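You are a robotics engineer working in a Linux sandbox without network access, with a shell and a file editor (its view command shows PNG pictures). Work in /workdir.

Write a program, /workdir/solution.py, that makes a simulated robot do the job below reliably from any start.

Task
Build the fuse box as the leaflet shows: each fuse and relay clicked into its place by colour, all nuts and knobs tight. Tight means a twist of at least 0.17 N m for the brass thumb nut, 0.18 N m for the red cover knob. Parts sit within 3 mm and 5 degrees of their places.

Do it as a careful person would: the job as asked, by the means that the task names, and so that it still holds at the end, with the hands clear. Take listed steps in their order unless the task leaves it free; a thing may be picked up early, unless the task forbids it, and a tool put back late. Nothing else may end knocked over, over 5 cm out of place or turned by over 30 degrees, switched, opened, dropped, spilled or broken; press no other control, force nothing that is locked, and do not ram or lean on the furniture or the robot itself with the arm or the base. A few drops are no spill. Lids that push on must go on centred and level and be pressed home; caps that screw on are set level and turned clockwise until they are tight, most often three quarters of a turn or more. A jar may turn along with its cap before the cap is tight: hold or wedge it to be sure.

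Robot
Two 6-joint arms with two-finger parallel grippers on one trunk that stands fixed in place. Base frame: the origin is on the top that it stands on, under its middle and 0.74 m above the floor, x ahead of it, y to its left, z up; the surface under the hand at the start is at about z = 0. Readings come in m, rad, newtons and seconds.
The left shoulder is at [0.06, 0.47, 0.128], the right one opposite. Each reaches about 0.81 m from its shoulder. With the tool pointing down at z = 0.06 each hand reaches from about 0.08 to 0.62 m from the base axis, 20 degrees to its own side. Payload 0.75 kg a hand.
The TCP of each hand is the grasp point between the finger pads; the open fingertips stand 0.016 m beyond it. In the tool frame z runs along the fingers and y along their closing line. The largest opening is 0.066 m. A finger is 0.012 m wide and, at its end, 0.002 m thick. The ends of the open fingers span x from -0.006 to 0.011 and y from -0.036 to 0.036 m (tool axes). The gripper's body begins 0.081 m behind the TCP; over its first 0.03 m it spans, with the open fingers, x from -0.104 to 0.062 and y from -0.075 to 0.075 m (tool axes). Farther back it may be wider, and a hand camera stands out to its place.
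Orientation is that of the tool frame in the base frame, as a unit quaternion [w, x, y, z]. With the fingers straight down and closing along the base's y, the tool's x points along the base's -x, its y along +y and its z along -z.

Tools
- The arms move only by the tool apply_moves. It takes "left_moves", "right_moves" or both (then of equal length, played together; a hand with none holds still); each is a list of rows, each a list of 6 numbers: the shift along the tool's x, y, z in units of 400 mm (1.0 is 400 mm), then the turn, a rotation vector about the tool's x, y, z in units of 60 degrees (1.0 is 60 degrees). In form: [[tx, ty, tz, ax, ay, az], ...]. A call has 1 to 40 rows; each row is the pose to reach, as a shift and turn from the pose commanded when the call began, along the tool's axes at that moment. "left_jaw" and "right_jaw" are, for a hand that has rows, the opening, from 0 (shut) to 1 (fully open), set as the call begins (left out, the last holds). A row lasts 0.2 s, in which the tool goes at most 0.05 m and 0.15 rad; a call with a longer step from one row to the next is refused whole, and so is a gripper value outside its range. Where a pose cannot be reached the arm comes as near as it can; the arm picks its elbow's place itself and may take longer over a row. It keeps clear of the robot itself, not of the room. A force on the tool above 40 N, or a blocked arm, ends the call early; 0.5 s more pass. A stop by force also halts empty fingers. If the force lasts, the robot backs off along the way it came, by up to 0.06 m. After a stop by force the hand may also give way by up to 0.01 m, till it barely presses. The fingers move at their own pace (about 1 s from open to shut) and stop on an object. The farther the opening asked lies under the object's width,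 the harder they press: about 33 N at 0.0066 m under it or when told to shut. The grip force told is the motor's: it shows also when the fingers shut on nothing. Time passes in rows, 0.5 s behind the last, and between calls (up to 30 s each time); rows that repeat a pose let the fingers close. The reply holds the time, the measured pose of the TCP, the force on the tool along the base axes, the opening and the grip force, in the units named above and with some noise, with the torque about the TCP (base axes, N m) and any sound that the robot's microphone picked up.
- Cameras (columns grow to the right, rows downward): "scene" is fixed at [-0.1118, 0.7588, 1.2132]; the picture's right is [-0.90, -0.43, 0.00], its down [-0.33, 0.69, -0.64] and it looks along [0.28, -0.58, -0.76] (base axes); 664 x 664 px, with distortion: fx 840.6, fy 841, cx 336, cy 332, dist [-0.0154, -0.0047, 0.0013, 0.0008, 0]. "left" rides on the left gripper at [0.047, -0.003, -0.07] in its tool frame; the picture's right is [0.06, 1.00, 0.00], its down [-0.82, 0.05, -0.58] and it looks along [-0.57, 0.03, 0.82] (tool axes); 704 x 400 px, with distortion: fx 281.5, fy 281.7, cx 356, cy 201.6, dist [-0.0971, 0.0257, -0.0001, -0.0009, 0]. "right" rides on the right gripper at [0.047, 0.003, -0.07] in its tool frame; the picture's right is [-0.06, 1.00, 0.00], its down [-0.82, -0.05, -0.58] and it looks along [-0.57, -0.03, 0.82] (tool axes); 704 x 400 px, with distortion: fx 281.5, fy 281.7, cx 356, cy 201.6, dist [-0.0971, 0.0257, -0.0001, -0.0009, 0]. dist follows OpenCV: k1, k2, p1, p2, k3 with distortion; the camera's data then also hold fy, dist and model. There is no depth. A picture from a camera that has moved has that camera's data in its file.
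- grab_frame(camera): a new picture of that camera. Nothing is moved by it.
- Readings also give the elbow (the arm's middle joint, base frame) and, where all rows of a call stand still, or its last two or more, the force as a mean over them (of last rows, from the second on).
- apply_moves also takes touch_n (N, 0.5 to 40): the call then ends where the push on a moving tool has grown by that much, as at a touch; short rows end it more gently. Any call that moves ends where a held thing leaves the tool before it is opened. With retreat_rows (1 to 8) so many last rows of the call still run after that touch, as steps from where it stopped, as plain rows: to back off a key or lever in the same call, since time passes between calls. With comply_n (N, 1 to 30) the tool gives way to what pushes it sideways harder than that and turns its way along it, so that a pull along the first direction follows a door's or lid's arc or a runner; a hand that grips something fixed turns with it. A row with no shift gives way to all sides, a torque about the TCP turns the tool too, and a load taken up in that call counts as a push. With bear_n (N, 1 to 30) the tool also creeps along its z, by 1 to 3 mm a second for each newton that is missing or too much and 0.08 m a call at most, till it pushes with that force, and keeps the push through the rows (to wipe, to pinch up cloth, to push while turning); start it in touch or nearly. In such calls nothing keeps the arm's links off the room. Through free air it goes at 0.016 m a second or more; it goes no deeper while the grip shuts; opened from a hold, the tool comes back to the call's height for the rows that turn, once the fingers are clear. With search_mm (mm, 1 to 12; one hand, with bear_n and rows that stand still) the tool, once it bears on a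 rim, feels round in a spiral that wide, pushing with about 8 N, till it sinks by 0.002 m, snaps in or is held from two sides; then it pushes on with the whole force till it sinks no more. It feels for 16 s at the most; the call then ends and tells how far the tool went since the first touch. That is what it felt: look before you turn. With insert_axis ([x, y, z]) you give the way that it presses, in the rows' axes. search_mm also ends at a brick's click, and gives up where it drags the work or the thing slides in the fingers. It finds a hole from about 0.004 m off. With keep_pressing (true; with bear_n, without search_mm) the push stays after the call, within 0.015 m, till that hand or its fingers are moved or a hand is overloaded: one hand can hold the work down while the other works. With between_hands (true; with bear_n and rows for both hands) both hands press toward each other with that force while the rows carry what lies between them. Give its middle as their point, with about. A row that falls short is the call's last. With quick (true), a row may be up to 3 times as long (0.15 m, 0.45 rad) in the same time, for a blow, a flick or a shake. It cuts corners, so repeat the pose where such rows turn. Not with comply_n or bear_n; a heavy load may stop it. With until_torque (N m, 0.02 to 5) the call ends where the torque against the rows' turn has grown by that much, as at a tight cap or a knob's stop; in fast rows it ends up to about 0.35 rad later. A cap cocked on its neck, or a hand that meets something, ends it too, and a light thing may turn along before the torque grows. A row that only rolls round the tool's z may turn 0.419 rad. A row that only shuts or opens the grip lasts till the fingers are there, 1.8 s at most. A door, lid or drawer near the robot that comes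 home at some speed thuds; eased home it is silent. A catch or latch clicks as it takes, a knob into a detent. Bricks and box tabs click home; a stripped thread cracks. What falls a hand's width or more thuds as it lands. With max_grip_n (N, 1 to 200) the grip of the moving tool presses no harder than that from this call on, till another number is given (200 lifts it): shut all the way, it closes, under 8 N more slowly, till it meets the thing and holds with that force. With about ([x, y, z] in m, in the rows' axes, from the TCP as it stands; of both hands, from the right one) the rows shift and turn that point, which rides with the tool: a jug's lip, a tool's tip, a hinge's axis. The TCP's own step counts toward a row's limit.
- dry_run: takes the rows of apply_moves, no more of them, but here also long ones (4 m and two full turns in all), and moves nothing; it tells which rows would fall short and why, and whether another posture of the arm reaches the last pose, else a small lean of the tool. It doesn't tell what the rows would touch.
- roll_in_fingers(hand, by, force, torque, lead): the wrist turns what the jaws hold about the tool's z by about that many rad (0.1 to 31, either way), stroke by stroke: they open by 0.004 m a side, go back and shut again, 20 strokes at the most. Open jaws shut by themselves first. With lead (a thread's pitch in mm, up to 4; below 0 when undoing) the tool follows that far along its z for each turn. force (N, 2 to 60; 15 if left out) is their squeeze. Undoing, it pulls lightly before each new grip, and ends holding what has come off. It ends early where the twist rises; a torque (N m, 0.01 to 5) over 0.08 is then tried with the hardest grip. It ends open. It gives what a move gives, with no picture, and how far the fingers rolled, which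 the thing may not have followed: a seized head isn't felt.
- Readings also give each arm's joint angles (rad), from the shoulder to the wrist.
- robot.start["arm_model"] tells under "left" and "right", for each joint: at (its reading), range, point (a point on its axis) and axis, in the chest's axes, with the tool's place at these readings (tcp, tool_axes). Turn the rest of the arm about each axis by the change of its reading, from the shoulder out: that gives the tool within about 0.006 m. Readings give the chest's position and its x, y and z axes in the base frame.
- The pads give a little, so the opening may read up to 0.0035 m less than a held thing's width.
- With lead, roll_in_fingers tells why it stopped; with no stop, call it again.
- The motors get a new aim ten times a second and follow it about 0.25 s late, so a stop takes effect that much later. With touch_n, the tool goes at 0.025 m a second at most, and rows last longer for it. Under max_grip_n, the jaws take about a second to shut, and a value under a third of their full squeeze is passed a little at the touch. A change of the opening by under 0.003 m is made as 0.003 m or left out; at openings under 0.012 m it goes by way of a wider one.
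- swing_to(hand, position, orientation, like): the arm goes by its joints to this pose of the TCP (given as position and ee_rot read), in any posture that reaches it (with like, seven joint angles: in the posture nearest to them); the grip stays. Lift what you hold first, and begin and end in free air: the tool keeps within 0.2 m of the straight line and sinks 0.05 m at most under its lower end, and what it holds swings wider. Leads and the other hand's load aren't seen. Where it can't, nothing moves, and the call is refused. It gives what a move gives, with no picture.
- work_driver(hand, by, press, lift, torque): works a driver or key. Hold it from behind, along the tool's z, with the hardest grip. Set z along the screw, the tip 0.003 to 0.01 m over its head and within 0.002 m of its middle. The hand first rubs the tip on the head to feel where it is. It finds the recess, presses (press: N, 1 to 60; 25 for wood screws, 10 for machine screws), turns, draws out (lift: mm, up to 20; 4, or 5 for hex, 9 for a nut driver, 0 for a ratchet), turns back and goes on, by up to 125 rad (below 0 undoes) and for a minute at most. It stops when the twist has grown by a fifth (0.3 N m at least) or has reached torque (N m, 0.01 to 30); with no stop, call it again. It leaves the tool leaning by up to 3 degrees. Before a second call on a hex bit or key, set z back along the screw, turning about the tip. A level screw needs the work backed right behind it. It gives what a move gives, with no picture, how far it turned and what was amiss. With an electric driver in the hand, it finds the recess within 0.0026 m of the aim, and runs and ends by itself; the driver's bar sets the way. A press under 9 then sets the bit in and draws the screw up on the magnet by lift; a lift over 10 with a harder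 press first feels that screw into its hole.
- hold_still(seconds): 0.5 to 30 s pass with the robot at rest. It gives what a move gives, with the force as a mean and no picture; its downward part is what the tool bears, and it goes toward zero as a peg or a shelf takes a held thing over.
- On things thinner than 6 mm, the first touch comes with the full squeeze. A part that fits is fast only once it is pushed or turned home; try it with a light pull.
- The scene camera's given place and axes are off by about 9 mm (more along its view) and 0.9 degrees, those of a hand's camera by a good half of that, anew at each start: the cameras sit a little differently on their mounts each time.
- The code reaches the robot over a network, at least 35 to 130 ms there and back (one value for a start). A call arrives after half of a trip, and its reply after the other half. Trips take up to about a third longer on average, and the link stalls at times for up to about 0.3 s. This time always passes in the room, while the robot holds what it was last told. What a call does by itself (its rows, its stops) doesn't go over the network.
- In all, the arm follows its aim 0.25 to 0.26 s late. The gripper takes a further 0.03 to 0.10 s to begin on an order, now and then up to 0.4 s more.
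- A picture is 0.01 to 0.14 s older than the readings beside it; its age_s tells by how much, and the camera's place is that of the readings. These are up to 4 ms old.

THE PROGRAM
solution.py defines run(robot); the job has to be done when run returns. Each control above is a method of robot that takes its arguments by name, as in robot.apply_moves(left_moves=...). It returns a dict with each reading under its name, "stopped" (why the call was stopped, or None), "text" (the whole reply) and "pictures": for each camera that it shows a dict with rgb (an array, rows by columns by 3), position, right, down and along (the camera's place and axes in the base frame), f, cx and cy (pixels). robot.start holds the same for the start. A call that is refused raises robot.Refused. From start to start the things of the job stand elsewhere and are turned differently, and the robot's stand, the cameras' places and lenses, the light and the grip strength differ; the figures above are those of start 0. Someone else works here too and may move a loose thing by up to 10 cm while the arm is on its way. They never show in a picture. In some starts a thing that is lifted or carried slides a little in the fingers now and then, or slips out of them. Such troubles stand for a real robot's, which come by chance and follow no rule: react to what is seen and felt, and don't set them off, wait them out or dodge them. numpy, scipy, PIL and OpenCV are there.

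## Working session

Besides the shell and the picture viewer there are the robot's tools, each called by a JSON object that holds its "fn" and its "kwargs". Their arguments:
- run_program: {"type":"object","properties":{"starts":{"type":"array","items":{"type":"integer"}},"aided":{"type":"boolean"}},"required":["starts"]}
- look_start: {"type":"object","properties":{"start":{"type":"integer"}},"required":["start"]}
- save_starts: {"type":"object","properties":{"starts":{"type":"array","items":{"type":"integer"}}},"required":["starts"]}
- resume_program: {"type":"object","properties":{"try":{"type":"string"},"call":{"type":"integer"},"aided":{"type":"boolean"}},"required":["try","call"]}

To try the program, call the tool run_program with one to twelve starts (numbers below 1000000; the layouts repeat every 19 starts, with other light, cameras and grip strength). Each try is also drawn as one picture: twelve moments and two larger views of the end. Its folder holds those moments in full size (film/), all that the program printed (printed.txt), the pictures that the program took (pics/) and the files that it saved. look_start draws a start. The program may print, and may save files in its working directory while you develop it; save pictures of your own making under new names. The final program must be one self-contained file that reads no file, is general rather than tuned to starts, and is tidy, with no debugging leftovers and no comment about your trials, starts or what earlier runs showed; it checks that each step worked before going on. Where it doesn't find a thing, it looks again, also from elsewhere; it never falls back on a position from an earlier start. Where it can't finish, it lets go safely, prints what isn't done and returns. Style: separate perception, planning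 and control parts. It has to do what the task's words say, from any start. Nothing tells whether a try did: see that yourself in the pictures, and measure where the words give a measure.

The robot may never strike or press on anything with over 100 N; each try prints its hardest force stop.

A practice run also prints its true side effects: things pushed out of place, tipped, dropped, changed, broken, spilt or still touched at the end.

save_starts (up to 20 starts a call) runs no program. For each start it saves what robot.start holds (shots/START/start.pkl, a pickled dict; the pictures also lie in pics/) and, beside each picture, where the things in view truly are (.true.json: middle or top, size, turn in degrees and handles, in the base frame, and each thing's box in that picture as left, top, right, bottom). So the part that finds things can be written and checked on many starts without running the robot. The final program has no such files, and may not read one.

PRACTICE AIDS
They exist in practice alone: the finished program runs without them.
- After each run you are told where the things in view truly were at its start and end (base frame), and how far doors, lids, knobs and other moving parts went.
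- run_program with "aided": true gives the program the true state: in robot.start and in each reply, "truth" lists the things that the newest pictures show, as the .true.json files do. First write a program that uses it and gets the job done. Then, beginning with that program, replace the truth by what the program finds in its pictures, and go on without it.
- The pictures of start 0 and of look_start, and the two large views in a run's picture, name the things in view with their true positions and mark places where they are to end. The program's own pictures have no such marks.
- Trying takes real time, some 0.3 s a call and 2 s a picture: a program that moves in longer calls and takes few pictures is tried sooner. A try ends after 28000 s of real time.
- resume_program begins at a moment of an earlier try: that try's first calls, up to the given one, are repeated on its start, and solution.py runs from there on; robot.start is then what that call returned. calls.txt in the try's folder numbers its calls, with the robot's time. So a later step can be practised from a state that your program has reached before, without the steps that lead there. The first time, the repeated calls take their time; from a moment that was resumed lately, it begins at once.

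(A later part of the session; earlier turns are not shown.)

View /workdir/tmp/a.png

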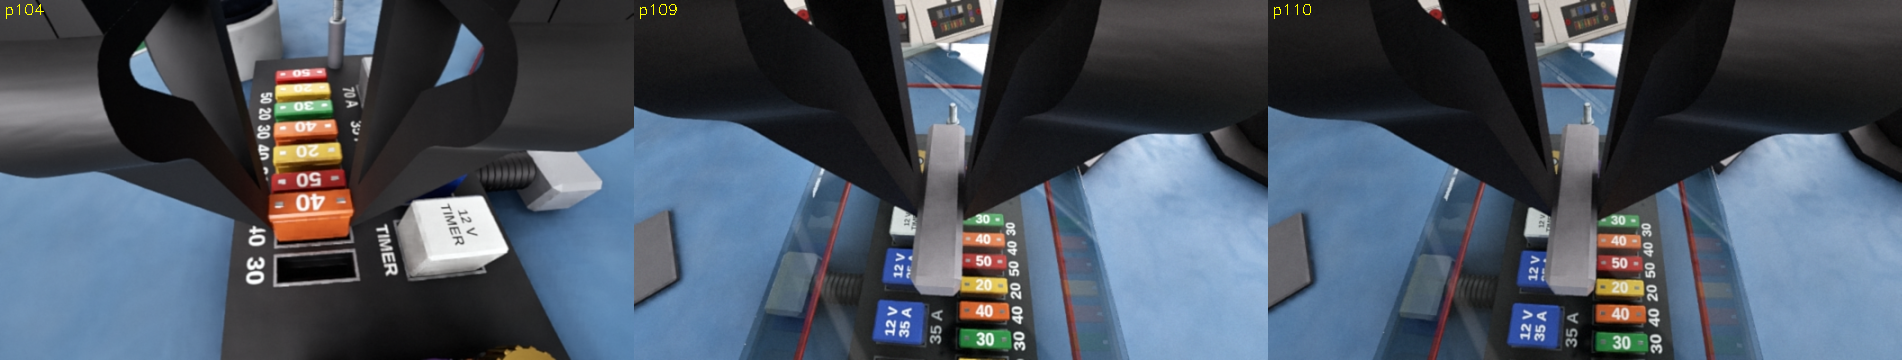

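```bash
cd /workdir; wc -l src/*.py; ls dev exp
```

```text
  162 src/a_geometry.py
  145 src/b_kit.py
  356 src/c_vision.py
  252 src/d_models.py
  152 src/e_arm.py
  198 src/f_control.py
  220 src/g_planning.py
  102 src/g_zhands.py
  233 src/h_survey.py
  258 src/i_job.py
 2078 total
dev:
ba.py
ba1.py
base0.py
box1.py
build.sh
cal1.py
cp.sh
ed.py
fing.py
hb.py
held.py
hooks.py
jumps.py
kin.py
lg.sh
lib.py
m1.py
m2.py
m3.py
mock.py
mont.py
mv.py
nu.py
pk.py
sag.py
t1.py
t10.py
t2.py
t3.py
t4.py
t5.py
t6.py
t7.py
t8.py
t9.py
v.py
vis0.py

exp:
e1.py
e2.py
e3.py
e4.py
e5.py
e6.py
full.py
```

```bash
cd /workdir; cat src/a_geometry.py src/b_kit.py src/e_arm.py
```

```text
"""Builds the fuse box: main fuse, washers, nuts, relays, blade fuses, cover and knobs.

The file has these parts: geometry, the kit's dimensions, perception, the arm's model,
control, planning and the job. Poses are 4 x 4 matrices; lengths are in metres.
"""
from contextlib import suppress
from copy import copy
from dataclasses import dataclass, field, replace
from functools import partial
from itertools import product
from typing import Callable

import cv2
import numpy as np
from scipy.ndimage import gaussian_filter1d, maximum_filter1d
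from scipy.optimize import least_squares, linear_sum_assignment
from scipy.spatial.transform import Rotation

# ======================================================================================
# Geometry
# ======================================================================================

MM = 0.001
DEG = np.pi / 180
X, Y, Z = np.eye(3)


def frame(position=(0, 0, 0), axes=None):
    pose = np.eye(4)
    pose[:3, 3] = position
    if axes is not None:
        pose[:3, :3] = axes
    return pose


def twist(vector):
    """The pose with this shift and rotation vector."""
    return frame(vector[:3], cv2.Rodrigues(np.array(vector[3:], float))[0])


def untwist(pose):
    return np.r_[pose[:3, 3], Rotation.from_matrix(pose[:3, :3]).as_rotvec()]


def shift(x=0.0, y=0.0, z=0.0):
    return frame((x, y, z))


def turn(axis, angle):
    return twist(np.r_[0, 0, 0, axis * angle])


def level(x, y, z=0.0, yaw=0.0):
    return shift(x, y, z) @ turn(Z, yaw)


def inverse(pose):
    return frame(-pose[:3, :3].T @ pose[:3, 3], pose[:3, :3].T)


def carry(pose, points):
    return np.asarray(points) @ pose[:3, :3].T + pose[:3, 3]


def origin(pose):
    return pose[:3, 3]


def yaw_of(pose):
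    return np.arctan2(pose[1, 0] - pose[0, 1], pose[0, 0] + pose[1, 1])


def tilt_of(pose):
    return np.arccos(min(1.0, abs(pose[2, 2])))


def levelled(pose, z=None):
    return level(pose[0, 3], pose[1, 3], pose[2, 3] if z is None else z, yaw_of(pose))


def gap(start, goal):
    """Shift and rotation vector from one pose to another, along the base's axes."""
    rotation = Rotation.from_matrix(goal[:3, :3] @ start[:3, :3].T)
    return np.r_[origin(goal) - origin(start), rotation.as_rotvec()]


def between(start, goal, share):
    step = twist(gap(start, goal) * share)
    return frame(origin(start) + origin(step), step[:3, :3] @ start[:3, :3])


def apart(first, second):
    """Distance of two poses as seen from above."""
    return float(np.hypot(*(origin(first) - origin(second))[:2]))


def unit(vectors):
    return vectors / (np.linalg.norm(vectors, axis=-1, keepdims=True) + 1e-12)


def wrapped(angle, period=2 * np.pi):
    return (angle + period / 2) % period - period / 2


def hand_pose(position, heading=0.0, lean=0.0):
    """Fingers down, camera facing along the heading; leaning makes it face further down."""
    return level(*position, heading) @ turn(Y, np.pi + lean)


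def heading_of(hand):
    return np.arctan2(-hand[0, 1], hand[1, 1])


def alike(pose, yaw):
    """Of a thing's two poses half a turn apart, the one that is nearer to this yaw."""
    return pose @ turn(Z, np.pi * (abs(wrapped(yaw_of(pose) - yaw)) > np.pi / 2))


def spokes(count):
    angles = np.arange(count) * 2 * np.pi / count
    return np.column_stack([np.cos(angles), np.sin(angles), np.zeros(count)])


@dataclass
class Solid:
    """A box or a cylinder that stands on its frame."""
    pose: np.ndarray
    size: np.ndarray
    round: bool = False

    def moved(self, pose):
        return Solid(pose @ self.pose, self.size, self.round)

    def from_middle(self, points):
        return carry(inverse(self.pose), points) - self.size * Z / 2

    def distance(self, points):
        local = abs(self.from_middle(points))
        if self.round:
            local[:, 0], local[:, 1] = np.hypot(local[:, 0], local[:, 1]), 0
        beyond = local - self.size / 2
        return np.linalg.norm(np.maximum(beyond, 0), axis=1) + np.minimum(beyond.max(1), 0)

    def hides(self, points, eye):
        start = self.from_middle(points)
        way = self.from_middle(eye) - start + 1e-9
        enter, leave = np.sort([(side * self.size / 2 - start) / way for side in (-1, 1)], 0)
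        return np.maximum(enter.max(1), 0.01) < np.minimum(leave.min(1), 1)

    def points(self):
        if self.round:
            local = np.vstack([spokes(12) * self.size / 2 + Z * z for z in (0, self.size[2])])
        else:
            steps = [np.linspace(-side / 2, side / 2, int(side / 0.015) + 2) for side in self.size]
            local = np.array(list(product(*steps))) + self.size * Z / 2
        return carry(self.pose, local)


def clearance(points, solids):
    return min(float(solid.distance(points).min()) for solid in solids)


# ======================================================================================
# The kit, the leaflet and the gripper
# ======================================================================================


def mm(*lengths):
    return np.array(lengths) * MM


@dataclass(eq=False)
class Kind:
    """A sort of part. Its frame lies in the middle of its body's underside; y is the gripped way."""
    name: str
    shape: str
    size: np.ndarray  # of the body
    grip_depth: float  # of the fingertips under the top
    hue: tuple = None  # and how far it strays, in degrees; None for white and grey
    bore: float = 0.0
    pitch: float = 0.0  # of the thread
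    bevel: float = 0.0
    span: float = 0.0  # from the middle to each of two holes

    @property
    def height(self):
        return self.size[2]

    @property
    def round(self):
        return self.shape in ("nut", "washer")


FUSES = {colour: Kind(colour + " fuse", "block", mm(9, 29, 22), 11 * MM, hue, bevel=0.55 * MM)
         for colour, hue in (("red", (0, 11)), ("orange", (26, 11)),
                             ("yellow", (53, 12)), ("green", (136, 25)))}
RELAYS = {colour: Kind(colour + " relay", "block", mm(22, 28, 26), 13 * MM, hue, bevel=1.25 * MM)
          for colour, hue in (("blue", (222, 8)), ("grey", None), ("white", None))}
MAIN_FUSE = Kind("main fuse", "strap", mm(24, 19, 16), 12 * MM, (277, 22), 9.2 * MM,
                 bevel=1.4 * MM, span=25.4 * MM)
WASHER = Kind("washer", "washer", mm(19, 19, 2.4), 2.4 * MM, None, 9 * MM)
NUT = Kind("brass nut", "nut", mm(22, 22, 14), 6 * MM, (48, 13), 8.3 * MM, 1.25 * MM)
KNOB = Kind("red knob", "nut", mm(25, 25, 14), 9 * MM, (0, 13), 6.3 * MM, 1.0 * MM)
COVER = Kind("cover", "cover", mm(60, 14, 53), 11 * MM, None, 8 * MM,  # sized as its handle
             bevel=1.1 * MM, span=110 * MM)

BLADES = 11 * MM  # stand out under a fuse or relay
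HUB = 4 * MM  # the narrower foot of a nut or knob
STRAP_SIZE, STRAP_FOOT = mm(70, 17, 1.6), 5 * MM  # the main fuse's copper strap
LID_SIZE, HANDLE_SIZE, GASKET_SIZE = mm(248, 116, 35), mm(60, 14, 18), mm(245.5, 113.3, 2)

# The box's frame lies on the table under its middle: x towards the studs, y towards the cable.
BOX_SIZE = mm(248, 116, 30)
BOX_TOP = BOX_SIZE[2]
FUSE_SOCKETS = [mm(-77 + 15 * index, -24.4) for index in range(8)]
RELAY_SOCKETS = [mm(-72.5 + 32 * index, 25.6) for index in range(4)]
FUSE_MARK, RELAY_MARK = mm(11.22, 31.25), mm(24.25, 30.25)
STUDS, STUD_SIZE = [mm(71, -25.4), mm(71, 25.4)], mm(8, 8, 55)
POSTS, POST_SIZE, PILLAR_SIZE = [mm(-110, 0), mm(110, 0)], mm(6, 6, 79), mm(10, 10, 62)

# The rack and the tray lie with their x to the robot's right.
RACK_SIZE = mm(250, 139.5, 16)
FUSE_SLOTS = [mm(-98 + 28 * index, -35, 16) for index in range(8)]
RELAY_SLOTS = [mm(-87 + 58 * index, 35, 16) for index in range(4)]
TRAY_SIZE = mm(259.5, 84, 6)
PEGS = [mm(45, -22, 15), mm(45, 22, 15)]  # their shoulders carry the washers
PEG_SIZE = mm(12, 12, 20)

FIXTURES = {
    "box": [Solid(shift(), BOX_SIZE), Solid(shift(*mm(-20, 92)), mm(46, 68, 34)),
            *(Solid(shift(*stud), STUD_SIZE, True) for stud in STUDS),
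            *(Solid(shift(*post), size, True) for post in POSTS for size in (POST_SIZE, PILLAR_SIZE))],
    "rack": [Solid(shift(), RACK_SIZE)],
    "tray": [Solid(shift(), TRAY_SIZE), *(Solid(shift(*peg[:2]), PEG_SIZE, True) for peg in PEGS)]}
POLE = Solid(shift(), mm(60, 60, 900), True)
TRUNK = [POLE, Solid(shift(), mm(110, 110, 80), True)]

# A finger's outline in the tool's frame; y counts from its pad.
FINGER_BACK = mm([17.45, 21.45, -29], [8.43, 1.97, 16])
FINGER_END = mm([8.14, -0.09, 16], [-1.28, -0.14, 16])
FINGER_FRONT = mm([-1.28, -0.14, 16], [-23.68, 6.13, -45])
FINGERTIP = mm(3, 0, 16)
ROLL_TIP = mm(0.7, 0, 16)  # nuts are held there, next to the axis that the wrist rolls about
WIDEST = 66 * MM


def solids_of(kind, pose):
    if kind is COVER:
        return [Solid(pose, LID_SIZE), Solid(pose @ shift(z=LID_SIZE[2]), HANDLE_SIZE)]
    solids = [Solid(pose, kind.size, kind.round)]
    if kind is MAIN_FUSE:
        solids.append(Solid(pose @ shift(z=STRAP_FOOT), STRAP_SIZE))
    if kind.shape == "block":
        solids.append(Solid(pose @ shift(z=-BLADES), np.r_[kind.size[:2] - 7 * MM, BLADES]))
    return solids


def points_of(kind, pose):
    return np.vstack([solid.points() for solid in solids_of(kind, pose)])


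def gripper_points(opening):
    """Points on the gripper's outside, in the tool's frame."""
    fingers = [(x, side * (opening / MM / 2 + y), 16 - rise)
               for rise in (0, 6, 14, 24, 36, 50, 70) for side in (-1, 1)
               for x in np.linspace(-5 - 0.3 * rise, 10 + 0.17 * rise, 3 + rise // 14)
               for y in (0, 2 + 0.43 * rise)]
    rail = product((-35, 0, 35), np.linspace(-75, 75, 8), [-81])
    housing = [(x, y, z) for x, z in ((-60, -95), (-82, -95), (-104, -95), (-122, -125))
               for y in (-25, 0, 25)]
    camera = product((38, 50, 64), (-15, 0, 15), [-60])
    return mm(*fingers, *rail, *housing, *camera)


@dataclass(eq=False)
class Step:
    """One part's way into the box, in the box's frame."""
    kind: Kind
    number: int
    seat: np.ndarray
    entry: float  # the height over the seat at which the part meets its slots, stud or post
    facings: tuple  # the hand's possible headings in degrees, best first

    def __str__(self):
        return f"part {self.number} ({self.kind.name})"


def leaflet():
    """The steps in the leaflet's order; relays and fuses go along the box's x."""
    relays = [RELAYS[colour] for colour in ("grey", "blue", "blue", "white")]
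    fuses = [FUSES[colour] for colour in
             ("red", "yellow", "green", "orange", "yellow", "red", "orange", "green")]
    rows = [(MAIN_FUSE, np.mean(STUDS, 0), 32.6, 17.4, (90, -90)),
            *((WASHER, stud, 39.2, 15.8, (90, -90)) for stud in STUDS),
            *((NUT, stud, 41.6, 13.4, (180, 90)) for stud in STUDS),
            *((kind, socket, 24.5, 11, (180,))
              for kind, socket in zip(relays + fuses, RELAY_SOCKETS + FUSE_SOCKETS)),
            (COVER, (0, 0), 30, 17, (0, 180)),
            (KNOB, POSTS[0], 65, 14, (0, 45, 80)),
            (KNOB, POSTS[1], 65, 14, (180, 135, 100))]
    return [Step(kind, number, np.r_[place, height * MM], entry * MM, facings)
            for number, (kind, place, height, entry, facings) in enumerate(rows, 1)]


STEPS = leaflet()


# ======================================================================================
# The arm's model
# ======================================================================================


class Chain:
    """An arm's kinematics, and how its true pose departs from what the motors read."""

    ERROR_SPREAD = np.r_[[0.05] * 6, [0.02] * 4, 0.3 * MM, 0.15 * MM, 0.4 * MM, [0.004] * 3]
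    LAG_SPREAD = np.array([1.5, 5, 2, 2, 2, 2]) / 1000
    STIFFNESS = np.array([100, 300, 350, 60, 100, 10])  # N m / rad

    def __init__(self, description, chest):
        self.used = [index for index, axis in enumerate(description["axis"]) if np.any(axis)]
        self.rest = np.array(description["at"])[self.used]
        self.limits = np.array(description["range"])[self.used]
        self.pivots = carry(chest, np.array(description["point"])[self.used])
        self.axes = unit(np.array(description["axis"])[self.used] @ chest[:3, :3].T)
        tool_axes = Rotation.from_matrix(np.transpose(description["tool_axes"])).as_matrix()
        self.tool = chest @ frame(description["tcp"], tool_axes)
        self.shoulder = self.pivots[1]
        self.sense = np.sign(self.axes[0, 2])  # the left arm's turning joints count backwards
        self.errors = np.zeros(len(self.ERROR_SPREAD))  # joint zeros, flex, tool
        self.extra_lag = np.zeros((2, 6))  # sag and friction, as learnt from small moves

    def forward(self, joints):
        """The tool's pose as it would be read, and its Jacobian."""
        pose, axes, pivots = np.eye(4), [], []
        for axis, pivot, angle in zip(self.axes, self.pivots, joints - self.rest):
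            axes.append(pose[:3, :3] @ axis)
            pivots.append(pose[:3, :3] @ pivot + pose[:3, 3])
            rotation = cv2.Rodrigues(axis * angle)[0]
            pose = pose @ frame(pivot - rotation @ pivot, rotation)
        pose = pose @ self.tool
        return pose, np.hstack([np.cross(axes, origin(pose) - pivots), axes]).T

    def truly(self, joints, errors=None):
        """The tool's true pose, and its Jacobian."""
        errors = self.errors if errors is None else errors
        levers = self.forward(joints)[1][2]
        pose, jacobian = self.forward(joints + errors[:6] + np.r_[0, errors[6:10], 0] * levers)
        return pose @ twist(errors[10:]), jacobian

    def refined(self, joints, read_pose):
        """The coarse joint readings, sharpened by the reading of the tool's pose."""
        pose, jacobian = self.forward(joints)
        weights = np.repeat([5.0, 0.8], 3)
        rows = np.vstack([jacobian * weights[:, None], np.eye(6)])
        misses = np.r_[gap(pose, read_pose) * weights, np.zeros(6)]
        return joints + np.linalg.lstsq(rows, misses, rcond=None)[0]

    def bearing(self, position):
        return np.arctan2(position[1] - self.shoulder[1], position[0] - self.shoulder[0])

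    def wound_heading(self, hand):
        """The hand's heading, counted without passing the wrist's end stop."""
        bearing = self.bearing(origin(hand))
        return bearing + wrapped(heading_of(hand) - bearing)

    def swivel(self, start, goal):
        return self.wound_heading(goal) - self.wound_heading(start)

    def between(self, start, goal, share):
        """A pose on the straight way, turning the way round that the wrist can."""
        swivel = self.swivel(start, goal)
        pose = between(start, frame(origin(goal), (turn(Z, -swivel) @ goal)[:3, :3]), share)
        return frame(origin(pose), (turn(Z, swivel * share) @ pose)[:3, :3])

    def solve(self, goal, joints=None):
        """Joint readings that put the tool truly at the goal, or None."""
        if joints is None:
            bearing = self.bearing(origin(goal))
            roll = bearing - self.wound_heading(goal)
            joints = [self.sense * bearing, 0.1, 1.6, 0, 1.4, self.sense * roll]
        joints = np.array(joints, float)
        for _ in range(30):
            pose, jacobian = self.truly(joints)
            miss = gap(pose, goal)
            if abs(miss).max() < 2e-5:
                return joints
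            step = np.linalg.solve(jacobian.T @ jacobian + 1e-6 * np.eye(6), jacobian.T @ miss)
            joints += step * min(1, 0.4 / abs(step).max())
        return None

    def ease(self, goal):
        """How far the joints stay from their ends and the elbow from straight; < 0 out of reach."""
        joints = self.solve(goal)
        if joints is None:
            return -1.0
        room = np.minimum(joints - self.limits[:, 0], self.limits[:, 1] - joints)
        return float((room - [0.1, 0.1, 0.35, 0.1, 0.05, 0.1]).min())

    def lag(self, joints):
        """By how much each joint sags under the arm's weight, and trails from friction."""
        levers = -self.forward(joints)[1][2]
        upper, fore, hand = levers[1] - levers[2], levers[2] - levers[4], levers[4]
        sag = [0, 47 * upper + 36 * fore + 8 * hand - 1, 29 * fore + 7 * hand,
               51 * levers[3], 25 * hand, 0]
        friction = [2.5, 6 + 32 * max(upper, 0), 5.5, 3, 3.5, 2.6]
        return np.array([sag, friction]) / 1000 + self.extra_lag

    def learn(self, asked, made):
        """Adapts the lag to how far the joints went in free air."""
        short = np.clip(asked - made, -0.004, 0.004) * (asked != 0)
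        self.extra_lag += 0.15 * np.array([-short, short * np.sign(asked)])
        self.extra_lag = np.clip(self.extra_lag, [[-1], [-0.4]] * self.LAG_SPREAD, self.LAG_SPREAD)

    def strain(self, joints, force):
        """How far beyond their readings the joints must aim for the tool to exert a force."""
        return self.forward(joints)[1][:3].T @ force / self.STIFFNESS


@dataclass
class Sighting:
    """A level thing on the table, as a hand's camera saw it."""
    chain: Chain
    joints: np.ndarray
    thing: str
    in_tool: np.ndarray
    covariance: np.ndarray


def calibrate(sightings):
    """Sets the chains' errors so that all sightings agree; gives the things' poses."""
    chains = list(dict.fromkeys(sighting.chain for sighting in sightings))
    rough = {s.thing: s.chain.truly(s.joints)[0] @ s.in_tool for s in sightings}
    whiteners = [np.linalg.inv(np.linalg.cholesky(s.covariance)) for s in sightings]

    def unpack(values):
        errors, places = np.split(values, [len(chains) * len(Chain.ERROR_SPREAD)])
        return (dict(zip(chains, errors.reshape(len(chains), -1))),
                {thing: level(x, y, 0, yaw) for thing, (x, y, yaw) in zip(rough, places.reshape(-1, 3))})

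    def misses(values):
        errors, poses = unpack(values)
        rows = [error / Chain.ERROR_SPREAD for error in errors.values()]
        for s, whitener in zip(sightings, whiteners):
            seen = s.chain.truly(s.joints, errors[s.chain])[0] @ s.in_tool
            rows.append(whitener @ untwist(inverse(seen) @ poses[s.thing]))
        return np.concatenate(rows)

    start = np.concatenate([chain.errors for chain in chains]
                           + [[*origin(pose)[:2], yaw_of(pose)] for pose in rough.values()])
    result = least_squares(misses, start, x_scale="jac", max_nfev=4)
    result = least_squares(misses, result.x, x_scale="jac", loss="soft_l1", f_scale=2, max_nfev=4)
    errors, poses = unpack(result.x)
    for chain, error in errors.items():
        chain.errors = error
    calibrate.last = result.fun  #DEV
    return poses
```

```bash
cd /workdir; cat src/f_control.py src/g_planning.py
```

```text
# ======================================================================================
# Control
# ======================================================================================

ROW_UNITS = np.repeat([0.4, 60 * DEG], 3)
ROW_LIMITS = 0.049, 0.147
ROW_TIME = 0.2
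ROWS_PER_CALL = 40


class Setback(Exception):
    """A step did not go as planned."""


def reading_of(reply, side):
    w, x, y, z = reply[side + "_ee_rot"]
    return frame(reply[side + "_position"], Rotation.from_quat([x, y, z, w]).as_matrix())


def steps_for(start, goal, length, angle):
    difference = gap(start, goal)
    return max(np.linalg.norm(difference[:3]) / length, np.linalg.norm(difference[3:]) / angle)


class Arm:
    """Moves one arm in true coordinates and takes pictures with its camera."""

    def __init__(self, robot, side):
        start = robot.start
        chest = frame(start["chest position"], np.transpose(start["chest axes"]))
        self.robot, self.side = robot, side
        self.chain = Chain(start["arm_model"][side], chest)
        self.clicks = 0
        self.read(start)
        self.commanded, self.out_of_step = self.reading, False
        self.mount = inverse(self.reading) @ View(start["pictures"][side]).pose

    def read(self, reply):
        self.reply = reply  #DEV
        self.reading = reading_of(reply, self.side)
        angles = np.array(reply[self.side + "_joint angles"])[self.chain.used]
        self.joints = self.chain.refined(angles, self.reading)
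        self.opening = reply[self.side + "_width"]
        self.stopped = reply.get("stopped")
        self.clicks += any(sound in str(reply.get("heard")) for sound in ("snap", "click"))

    @property
    def pose(self):
        return self.chain.truly(self.joints)[0]

    @property
    def rolled(self):
        return self.chain.sense * self.joints[5]

    def look(self):
        view = View(self.robot.grab_frame(camera=self.side)["pictures"][self.side])
        view.joints, view.opening = self.joints, self.opening
        self.orient(view)
        keep(self, view)  #DEV
        return view

    def orient(self, view):
        """Sets a picture's pose by the present calibration."""
        view.hand = self.chain.truly(view.joints)[0]
        view.pose = view.hand @ self.mount
        hide_fingers(view)

    def swing(self, joints):
        """Goes to these joint readings through free air; the commanded pose is known after it."""
        aim = self.chain.forward(joints - self.chain.lag(joints)[0])[0]
        x, y, z, w = Rotation.from_matrix(aim[:3, :3]).as_quat().tolist()
        posture = np.zeros(7)
        posture[self.chain.used] = joints
        self.read(self.robot.swing_to(hand=self.side, position=origin(aim).tolist(),
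                                      orientation=[w, x, y, z], like=posture.tolist()))
        self.commanded, self.out_of_step = aim, False

    def play(self, rows, opening=None, **options):
        """One call with shifts and turns from the commanded pose."""
        options[self.side + "_moves"] = (np.array(rows) / ROW_UNITS).tolist()
        if opening is not None:
            options[self.side + "_jaw"] = float(np.clip(opening / WIDEST, 0, 1))
        self.read(self.robot.apply_moves(**options))
        self.commanded = self.reading if self.stopped else self.commanded @ twist(rows[-1])
        self.out_of_step |= bool(self.stopped)

    def send(self, aims, opening=None):
        rows = [self.commanded]
        for aim in aims:
            start, count = rows[-1], int(steps_for(rows[-1], aim, *ROW_LIMITS)) + 1
            rows += [between(start, aim, (index + 1) / count) for index in range(count)]
        for first in range(1, len(rows), ROWS_PER_CALL):
            self.play([untwist(inverse(self.commanded) @ row)
                       for row in rows[first:first + ROWS_PER_CALL]], opening)
            if self.stopped:
                raise Setback(self.stopped)

    def track(self, goals, speed):
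        """Joint readings along straight lines through the goals, easing off at the end."""
        poses = [self.pose]
        for goal in goals:
            start = poses[-1]
            count = int(max(steps_for(start, goal, speed * ROW_TIME, 0.13),
                            abs(self.chain.swivel(start, goal)) / 0.13) + 0.999)
            poses += [self.chain.between(start, goal, (index + 1) / count) for index in range(count)]
        poses = poses[:-1] or poses
        poses += [between(poses[-1], goals[-1], share) for share in (0.6, 0.9, 1)]
        path = [self.joints]
        for pose in poses[1:]:
            path.append(self.chain.solve(pose, path[-1]))
            if path[-1] is None:
                raise Setback("it is out of the arm's reach")
        return path

    def move(self, *goals, speed=0.18, opening=None, push=0.0):
        """Follows straight lines, aiming ahead of sag and friction; ends pushing down so hard."""
        path, aims, sense = self.track(goals, speed), [], np.zeros(6)
        for index, joints in enumerate(path[1:]):
            sag, friction = self.chain.lag(joints)
            sense = np.clip(sense + (joints - path[index]) / 0.0008, -1, 1)
            aims.append(joints - sag + friction * sense)
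        if push:
            strain = self.chain.strain(joints, -push * Z)
            strain += friction * np.clip(strain / 0.002, -1, 1)
            aims += [joints - sag + strain * share for share in (0.5, 0.7, 0.85, 1, 1)]
        else:
            aims += [aims[-1], aims[-1], joints - sag]
        self.send([self.chain.forward(aim)[0] for aim in aims], opening)
        moved(self, path, sense, goals[-1], push)  #DEV

    def nudge(self, change):
        """Turns some joints a little while friction holds the others."""
        sag, friction = self.chain.lag(self.joints)
        before = self.joints  #DEV
        rest = self.joints + change - sag
        aims = [rest + friction * np.sign(change)] * 3 + [rest]
        self.send([self.chain.forward(aim)[0] for aim in aims])
        nudged(self, before, change)  #DEV

    def slopes(self, point):
        """How a point that rides with the tool moves and swivels with each joint."""
        pose, jacobian = self.chain.truly(self.joints)
        return np.vstack([jacobian[:3] + np.cross(jacobian[3:].T, pose[:3, :3] @ point).T, jacobian[5]])

    def settle(self, goal, point, within, height_within=0.8 * MM):
        """Brings a point that rides with the tool exactly to where it is at the goal."""
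        if steps_for(self.pose, goal, 5 * MM, 1.3 * DEG) > 1:
            self.move(goal, speed=0.05)
        for _ in range(8):
            miss = np.r_[carry(goal, point) - carry(self.pose, point), gap(self.pose, goal)[5]]
            slopes = self.slopes(point)
            used = [0 if abs(unit(slopes[:3, 0]) @ miss[:3]) > 1.3 * MM else 3, 1, 4, 5]
            wanted = np.linalg.solve(slopes[:, used], miss)
            levers = np.r_[np.linalg.norm(slopes[:3, used[:3]], axis=0), 0.07]
            needed = abs(wanted) * levers > [within, height_within, within, within]
            if not needed.any():
                break
            change, before = np.zeros(6), self.joints
            change[used] = wanted * needed
            self.nudge(change)
            self.chain.learn(change, self.joints - before)
        note('    settled', _, (carry(self.pose, point) - carry(goal, point)) * 1000, self.chain.extra_lag.ravel() * 1000)  #DEV

    def lower(self, point, by):
        """Lowers a riding point by the shoulder alone; gives how far it sank."""
        before = carry(self.pose, point)[2]
        self.nudge(-np.eye(6)[1] * by / self.slopes(point)[2, 1])
        return before - carry(self.pose, point)[2]

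    def dip(self, goal, point, below, within, above=3.5 * MM):
        """Lowers a riding point exactly through its place at the goal."""
        slope = self.slopes(point)[:3, 1]
        self.settle(frame(slope / slope[2] * above) @ goal, point, within, 0.4 * above)
        self.lower(point, (carry(self.pose, point) - carry(goal, point))[2] + below)

    def sink(self, point, height):
        """Lowers a riding point in gentle steps; tells whether it got down to the height."""
        for _ in range(5):
            if carry(self.pose, point)[2] < height or self.lower(point, 3.5 * MM) < MM:
                break
        return carry(self.pose, point)[2] < height

    def roll(self, angle, speed, **options):
        """Turns the wrist alone; gives how far it went and whether a twist stopped it."""
        count, before = min(int(abs(angle) / speed / ROW_TIME) + 1, ROWS_PER_CALL), self.rolled
        self.play([np.eye(6)[5] * angle * (index + 1) / count for index in range(count)], **options)
        outcome = self.rolled - before, "torque" in str(self.stopped)
        if self.stopped:
            self.nudge(np.zeros(6))
        return outcome

    def open_to(self, opening):
        self.send([self.commanded] * 2, opening)

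    def holds(self, kind):
        return abs(self.opening + MM - kind.size[1]) < 3.5 * MM


# ======================================================================================
# Planning
# ======================================================================================

LEANS = -np.arange(0, 41, 4) * DEG


@dataclass(eq=False)
class Part:
    kind: Kind
    pose: np.ndarray  # where it last lay
    seat: np.ndarray = None  # its pose in the box's frame, once it is there
    astray: bool = False  # it has to be searched for
    fast: bool = False  # it has clicked in or is tight


@dataclass
class Bench:
    """What is known of the work place."""
    fixtures: dict = field(default_factory=dict)
    parts: list = field(default_factory=list)

    @property
    def box(self):
        return self.fixtures["box"]

    def pose_of(self, part):
        return part.pose if part.seat is None else self.box @ part.seat

    def loose(self, kind):
        return [part for part in self.parts if part.kind is kind and part.seat is None]

    def floor_at(self, point):
        """The height of the table or of the fixture under a point."""
        bodies = [FIXTURES[name][0].moved(levelled(pose, 0)) for name, pose in self.fixtures.items()]
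        return max((body.size[2] for body in bodies if body.distance([np.r_[point[:2], MM]]) < 0),
                   default=0.0)

    def solids(self, without=None):
        fixed = [solid.moved(pose) for name, pose in self.fixtures.items() for solid in FIXTURES[name]]
        return TRUNK + fixed + [solid for part in self.parts if part is not without
                                for solid in solids_of(part.kind, self.pose_of(part))]


def reaches(arm, hand, ease=0.0):
    clear = clearance(carry(hand, gripper_points(WIDEST)), TRUNK) > 10 * MM
    return clear and arm.chain.ease(hand) > ease


def skyline(points, solids, margin):
    """The height of whatever stands under each point or within a margin of it."""
    tops = np.zeros(len(points))
    for solid in solids:
        heights = solid.points()[:, 2]
        near = solid.distance(points * [1, 1, 0] + heights.mean() * Z) < margin
        tops[near] = np.maximum(tops[near], heights.max())
    return tops


def route(arm, goal, load, solids, margin=10 * MM):
    """Waypoints up, across and down that keep the points riding with the tool clear."""
    shares = np.linspace(0, 1, 2 * int(steps_for(arm.pose, goal, 0.032, 0.12)) + 3)
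    straight = [arm.chain.between(arm.pose, goal, share) for share in shares]
    for bulge in np.arange(0, 0.11, 0.015):
        passed = [shift(x=bulge * min(1, 4 * share, 4 - 4 * share)) @ pose
                  for share, pose in zip(shares, straight)]
        sweep = np.vstack([carry(pose, load) for pose in passed])
        if clearance(sweep + 0.3 * Z, [POLE]) > margin:
            break
    tops = skyline(sweep, [solid for solid in solids if solid is not POLE], margin)
    rises = (tops + margin - sweep[:, 2]).reshape(len(passed), -1).max(1)
    lowest = np.array([pose[2, 3] for pose in passed])
    heights = np.maximum(lowest, maximum_filter1d(lowest + rises, 5))
    heights = np.minimum(np.maximum.accumulate(heights), np.maximum.accumulate(heights[::-1])[::-1])
    waypoints = []
    for pose, rise in list(zip(passed, heights - lowest))[::2]:
        while rise > 0 and arm.chain.ease(shift(z=rise) @ pose) < -0.1:
            rise = max(0, rise - 5 * MM)
        waypoints.append(shift(z=rise) @ pose)
    return waypoints + [goal]


def viewpoint(arm, point, heading, distance, lean=0.0):
    """A pose within reach from which the camera sees the point between the fingertips."""
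    sight = origin(arm.mount) + unit(FINGERTIP - origin(arm.mount)) * distance
    outwards = wrapped(arm.chain.bearing(point) - heading)
    for share, raised in ((0, 0), (0, 10), (0, 20), (0.25, 0), (0.5, 20), (1, 20), (1, 35), (1, 50)):
        hand = hand_pose((0, 0, 0), heading + share * outwards, lean - raised * DEG)
        hand = frame(point - carry(hand, sight)) @ hand
        if reaches(arm, hand):
            return hand
    raise Setback("it is too far away to be seen")


def tip_for(kind):
    return ROLL_TIP if kind.shape == "nut" else FINGERTIP


def grip_on(kind, pose, heading, lean=0.0):
    """The hand's pose with its fingertips on a part."""
    hand = hand_pose((0, 0, 0), heading, lean)
    tips = carry(pose, (kind.height - kind.grip_depth) * Z)
    low_corner = min(-lean / (12 * DEG), 1) * 3 * MM * X * (kind is WASHER)
    return frame(tips - carry(hand, tip_for(kind) + low_corner)) @ hand


def grips_on(arm, kind, pose, heading, lean, ease=0.0):
    """The grips from which the arm can lift a part; only a round one may change its heading much."""
    if kind.round and tilt_of(pose) > 15 * DEG:
        headings = np.arctan2(pose[1, 2], pose[0, 2]) + np.array([0, np.pi])
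    elif kind.round:
        headings = heading + np.arange(0, 360, 15) * DEG
    else:
        headings = [yaw_of(alike(pose, heading))]
    lift = shift(z=POST_SIZE[2] + 15 * MM - pose[2, 3])
    grips = (grip_on(kind, pose, way, lean) for way in headings)
    return (grip for grip in grips if reaches(arm, grip, ease) and reaches(arm, lift @ grip))


def can_take(arm, part, heading, lean=0.0):
    return next(grips_on(arm, part.kind, part.pose, heading, lean, 0.05), None) is not None


def easiest_take(arms, part):
    """Arm, heading and lean for taking a part wherever it lies, as upright as can be."""
    arms = sorted(arms, key=lambda arm: np.linalg.norm(origin(part.pose) - arm.chain.shoulder))
    for lean, arm, swivel in product(LEANS, arms, [0] if part.kind.round else [0, np.pi]):
        heading = arm.chain.bearing(origin(part.pose)) + swivel
        if can_take(arm, part, heading, lean):
            return arm, heading, lean
    raise Setback(f"the {part.kind.name} is out of reach")


def roomiest_grip(arm, part, heading, lean, solids):
    """The grip on a part that leaves the fingers most room, and the opening to come with."""
    choices = []
    for grip, play in product(grips_on(arm, part.kind, part.pose, heading, lean), mm(10, 7, 4.5)):
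        opening = part.kind.size[1] + play
        points = carry(shift(z=2 * MM) @ grip, gripper_points(opening))
        room = min(clearance(points, solids), 2 * MM) + play / 5
        choices.append((room / MM - 0.3 * abs(wrapped(heading_of(grip) - heading)), grip, opening))
    if not choices:
        raise Setback(f"the {part.kind.name} is out of reach")
    return max(choices, key=lambda choice: choice[0])[1:]


@dataclass
class Way:
    """Which arm mounts a part, how it leans, and the part's pose in the box's frame."""
    arm: Arm
    lean: float
    seat: np.ndarray
    direct: bool  # the arm can take the part so from where it lies


def best_way(arms, step, part, box):
    """The way with least lean and stretch, and without a change of hands if it can be."""
    choices = []
    detour = 100 if step.kind.shape in ("block", "cover") else 1
    for arm, (rank, facing) in product(arms, enumerate(step.facings)):
        seat = level(*step.seat, facing * DEG)
        heading, mounted = yaw_of(box @ seat), Part(step.kind, box @ seat)
        stretch = np.linalg.norm(origin(mounted.pose) - arm.chain.shoulder)
        wound = abs(wrapped(heading - arm.chain.bearing(origin(mounted.pose))))
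        for lean in LEANS[:1] if step.kind.round else LEANS:
            grip = grip_on(step.kind, mounted.pose, heading, lean)
            if reaches(arm, grip, 0.05) and can_take(arm, mounted, heading, lean):
                direct = can_take(arm, part, heading, lean)
                cost = 10 * (stretch - lean) + 0.2 * rank + (wound > 2.4) + detour * (not direct)
                choices.append((cost, Way(arm, lean, seat, direct)))
                if direct:
                    break
    if not choices:
        raise Setback("neither arm reaches its place")
    return min(choices, key=lambda choice: choice[0])[1]


def meeting_place(arms, solids):
    """The freest spot on the table that both arms reach."""
    spots = np.array(list(product(np.arange(0.1, 0.4, 0.01), np.arange(-0.11, 0.115, 0.01), [0.003])))
    room = np.min([solid.distance(spots) - min(solid.size[2], 0.1) * 0.7 for solid in solids], 0)
    stretch = np.max([np.linalg.norm((spots - arm.chain.shoulder)[:, :2], axis=1) for arm in arms], 0)
    for spot in spots[np.argsort(0.3 * stretch - np.minimum(room, 0.05))] * [1, 1, 0]:
        if all(can_take(arm, Part(MAIN_FUSE, frame(spot + 8 * MM * unit(spot - arm.chain.shoulder))), 0.0)
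               for arm in arms):
            return spot
    raise Setback("the arms have no place in common")


def next_probe(misses):
    """Where a hole most likely is, from the aim, when it was not at these offsets."""
    spots = np.array(list(product(*[np.arange(-12, 13) * 0.2 * MM] * 2, [0.0])))
    odds = np.exp(-np.linalg.norm(spots * [1, 1.3, 1], axis=1) / (0.7 * MM))
    for miss in misses:
        odds *= 1 - 0.9 * np.exp(-(np.linalg.norm((spots - miss)[:, :2], axis=1) / (0.8 * MM)) ** 4)
    return spots[odds.argmax()]


def hang_ups(step):
    """Poses, from its seat, of a part that is caught on the tip of a stud or post."""
    poses = [shift(z=step.entry), shift(z=step.entry / 2)]
    if step.kind.span:
        holes = shift(z=LID_SIZE[2] if step.kind is COVER else STRAP_FOOT)
        poses += [poses[1] @ holes @ turn(Y, side * step.entry / 2 / step.kind.span) @ inverse(holes)
                  for side in (-1, 1)]
    return poses


def stroke_range(arm):
    """Between which angles the wrist can roll from where it is, clear of the trunk."""
    points, ends = gripper_points(WIDEST), []
    for sense, limit in zip((-1, 1), arm.chain.limits[5]):
        by = 0.0
        while sense * (limit - arm.rolled - by) > 0.2 and clearance(
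                carry(arm.pose @ turn(Z, by + 0.1 * sense), points), TRUNK) > 10 * MM:
            by += 0.1 * sense
        ends.append(by)
    return ends
```

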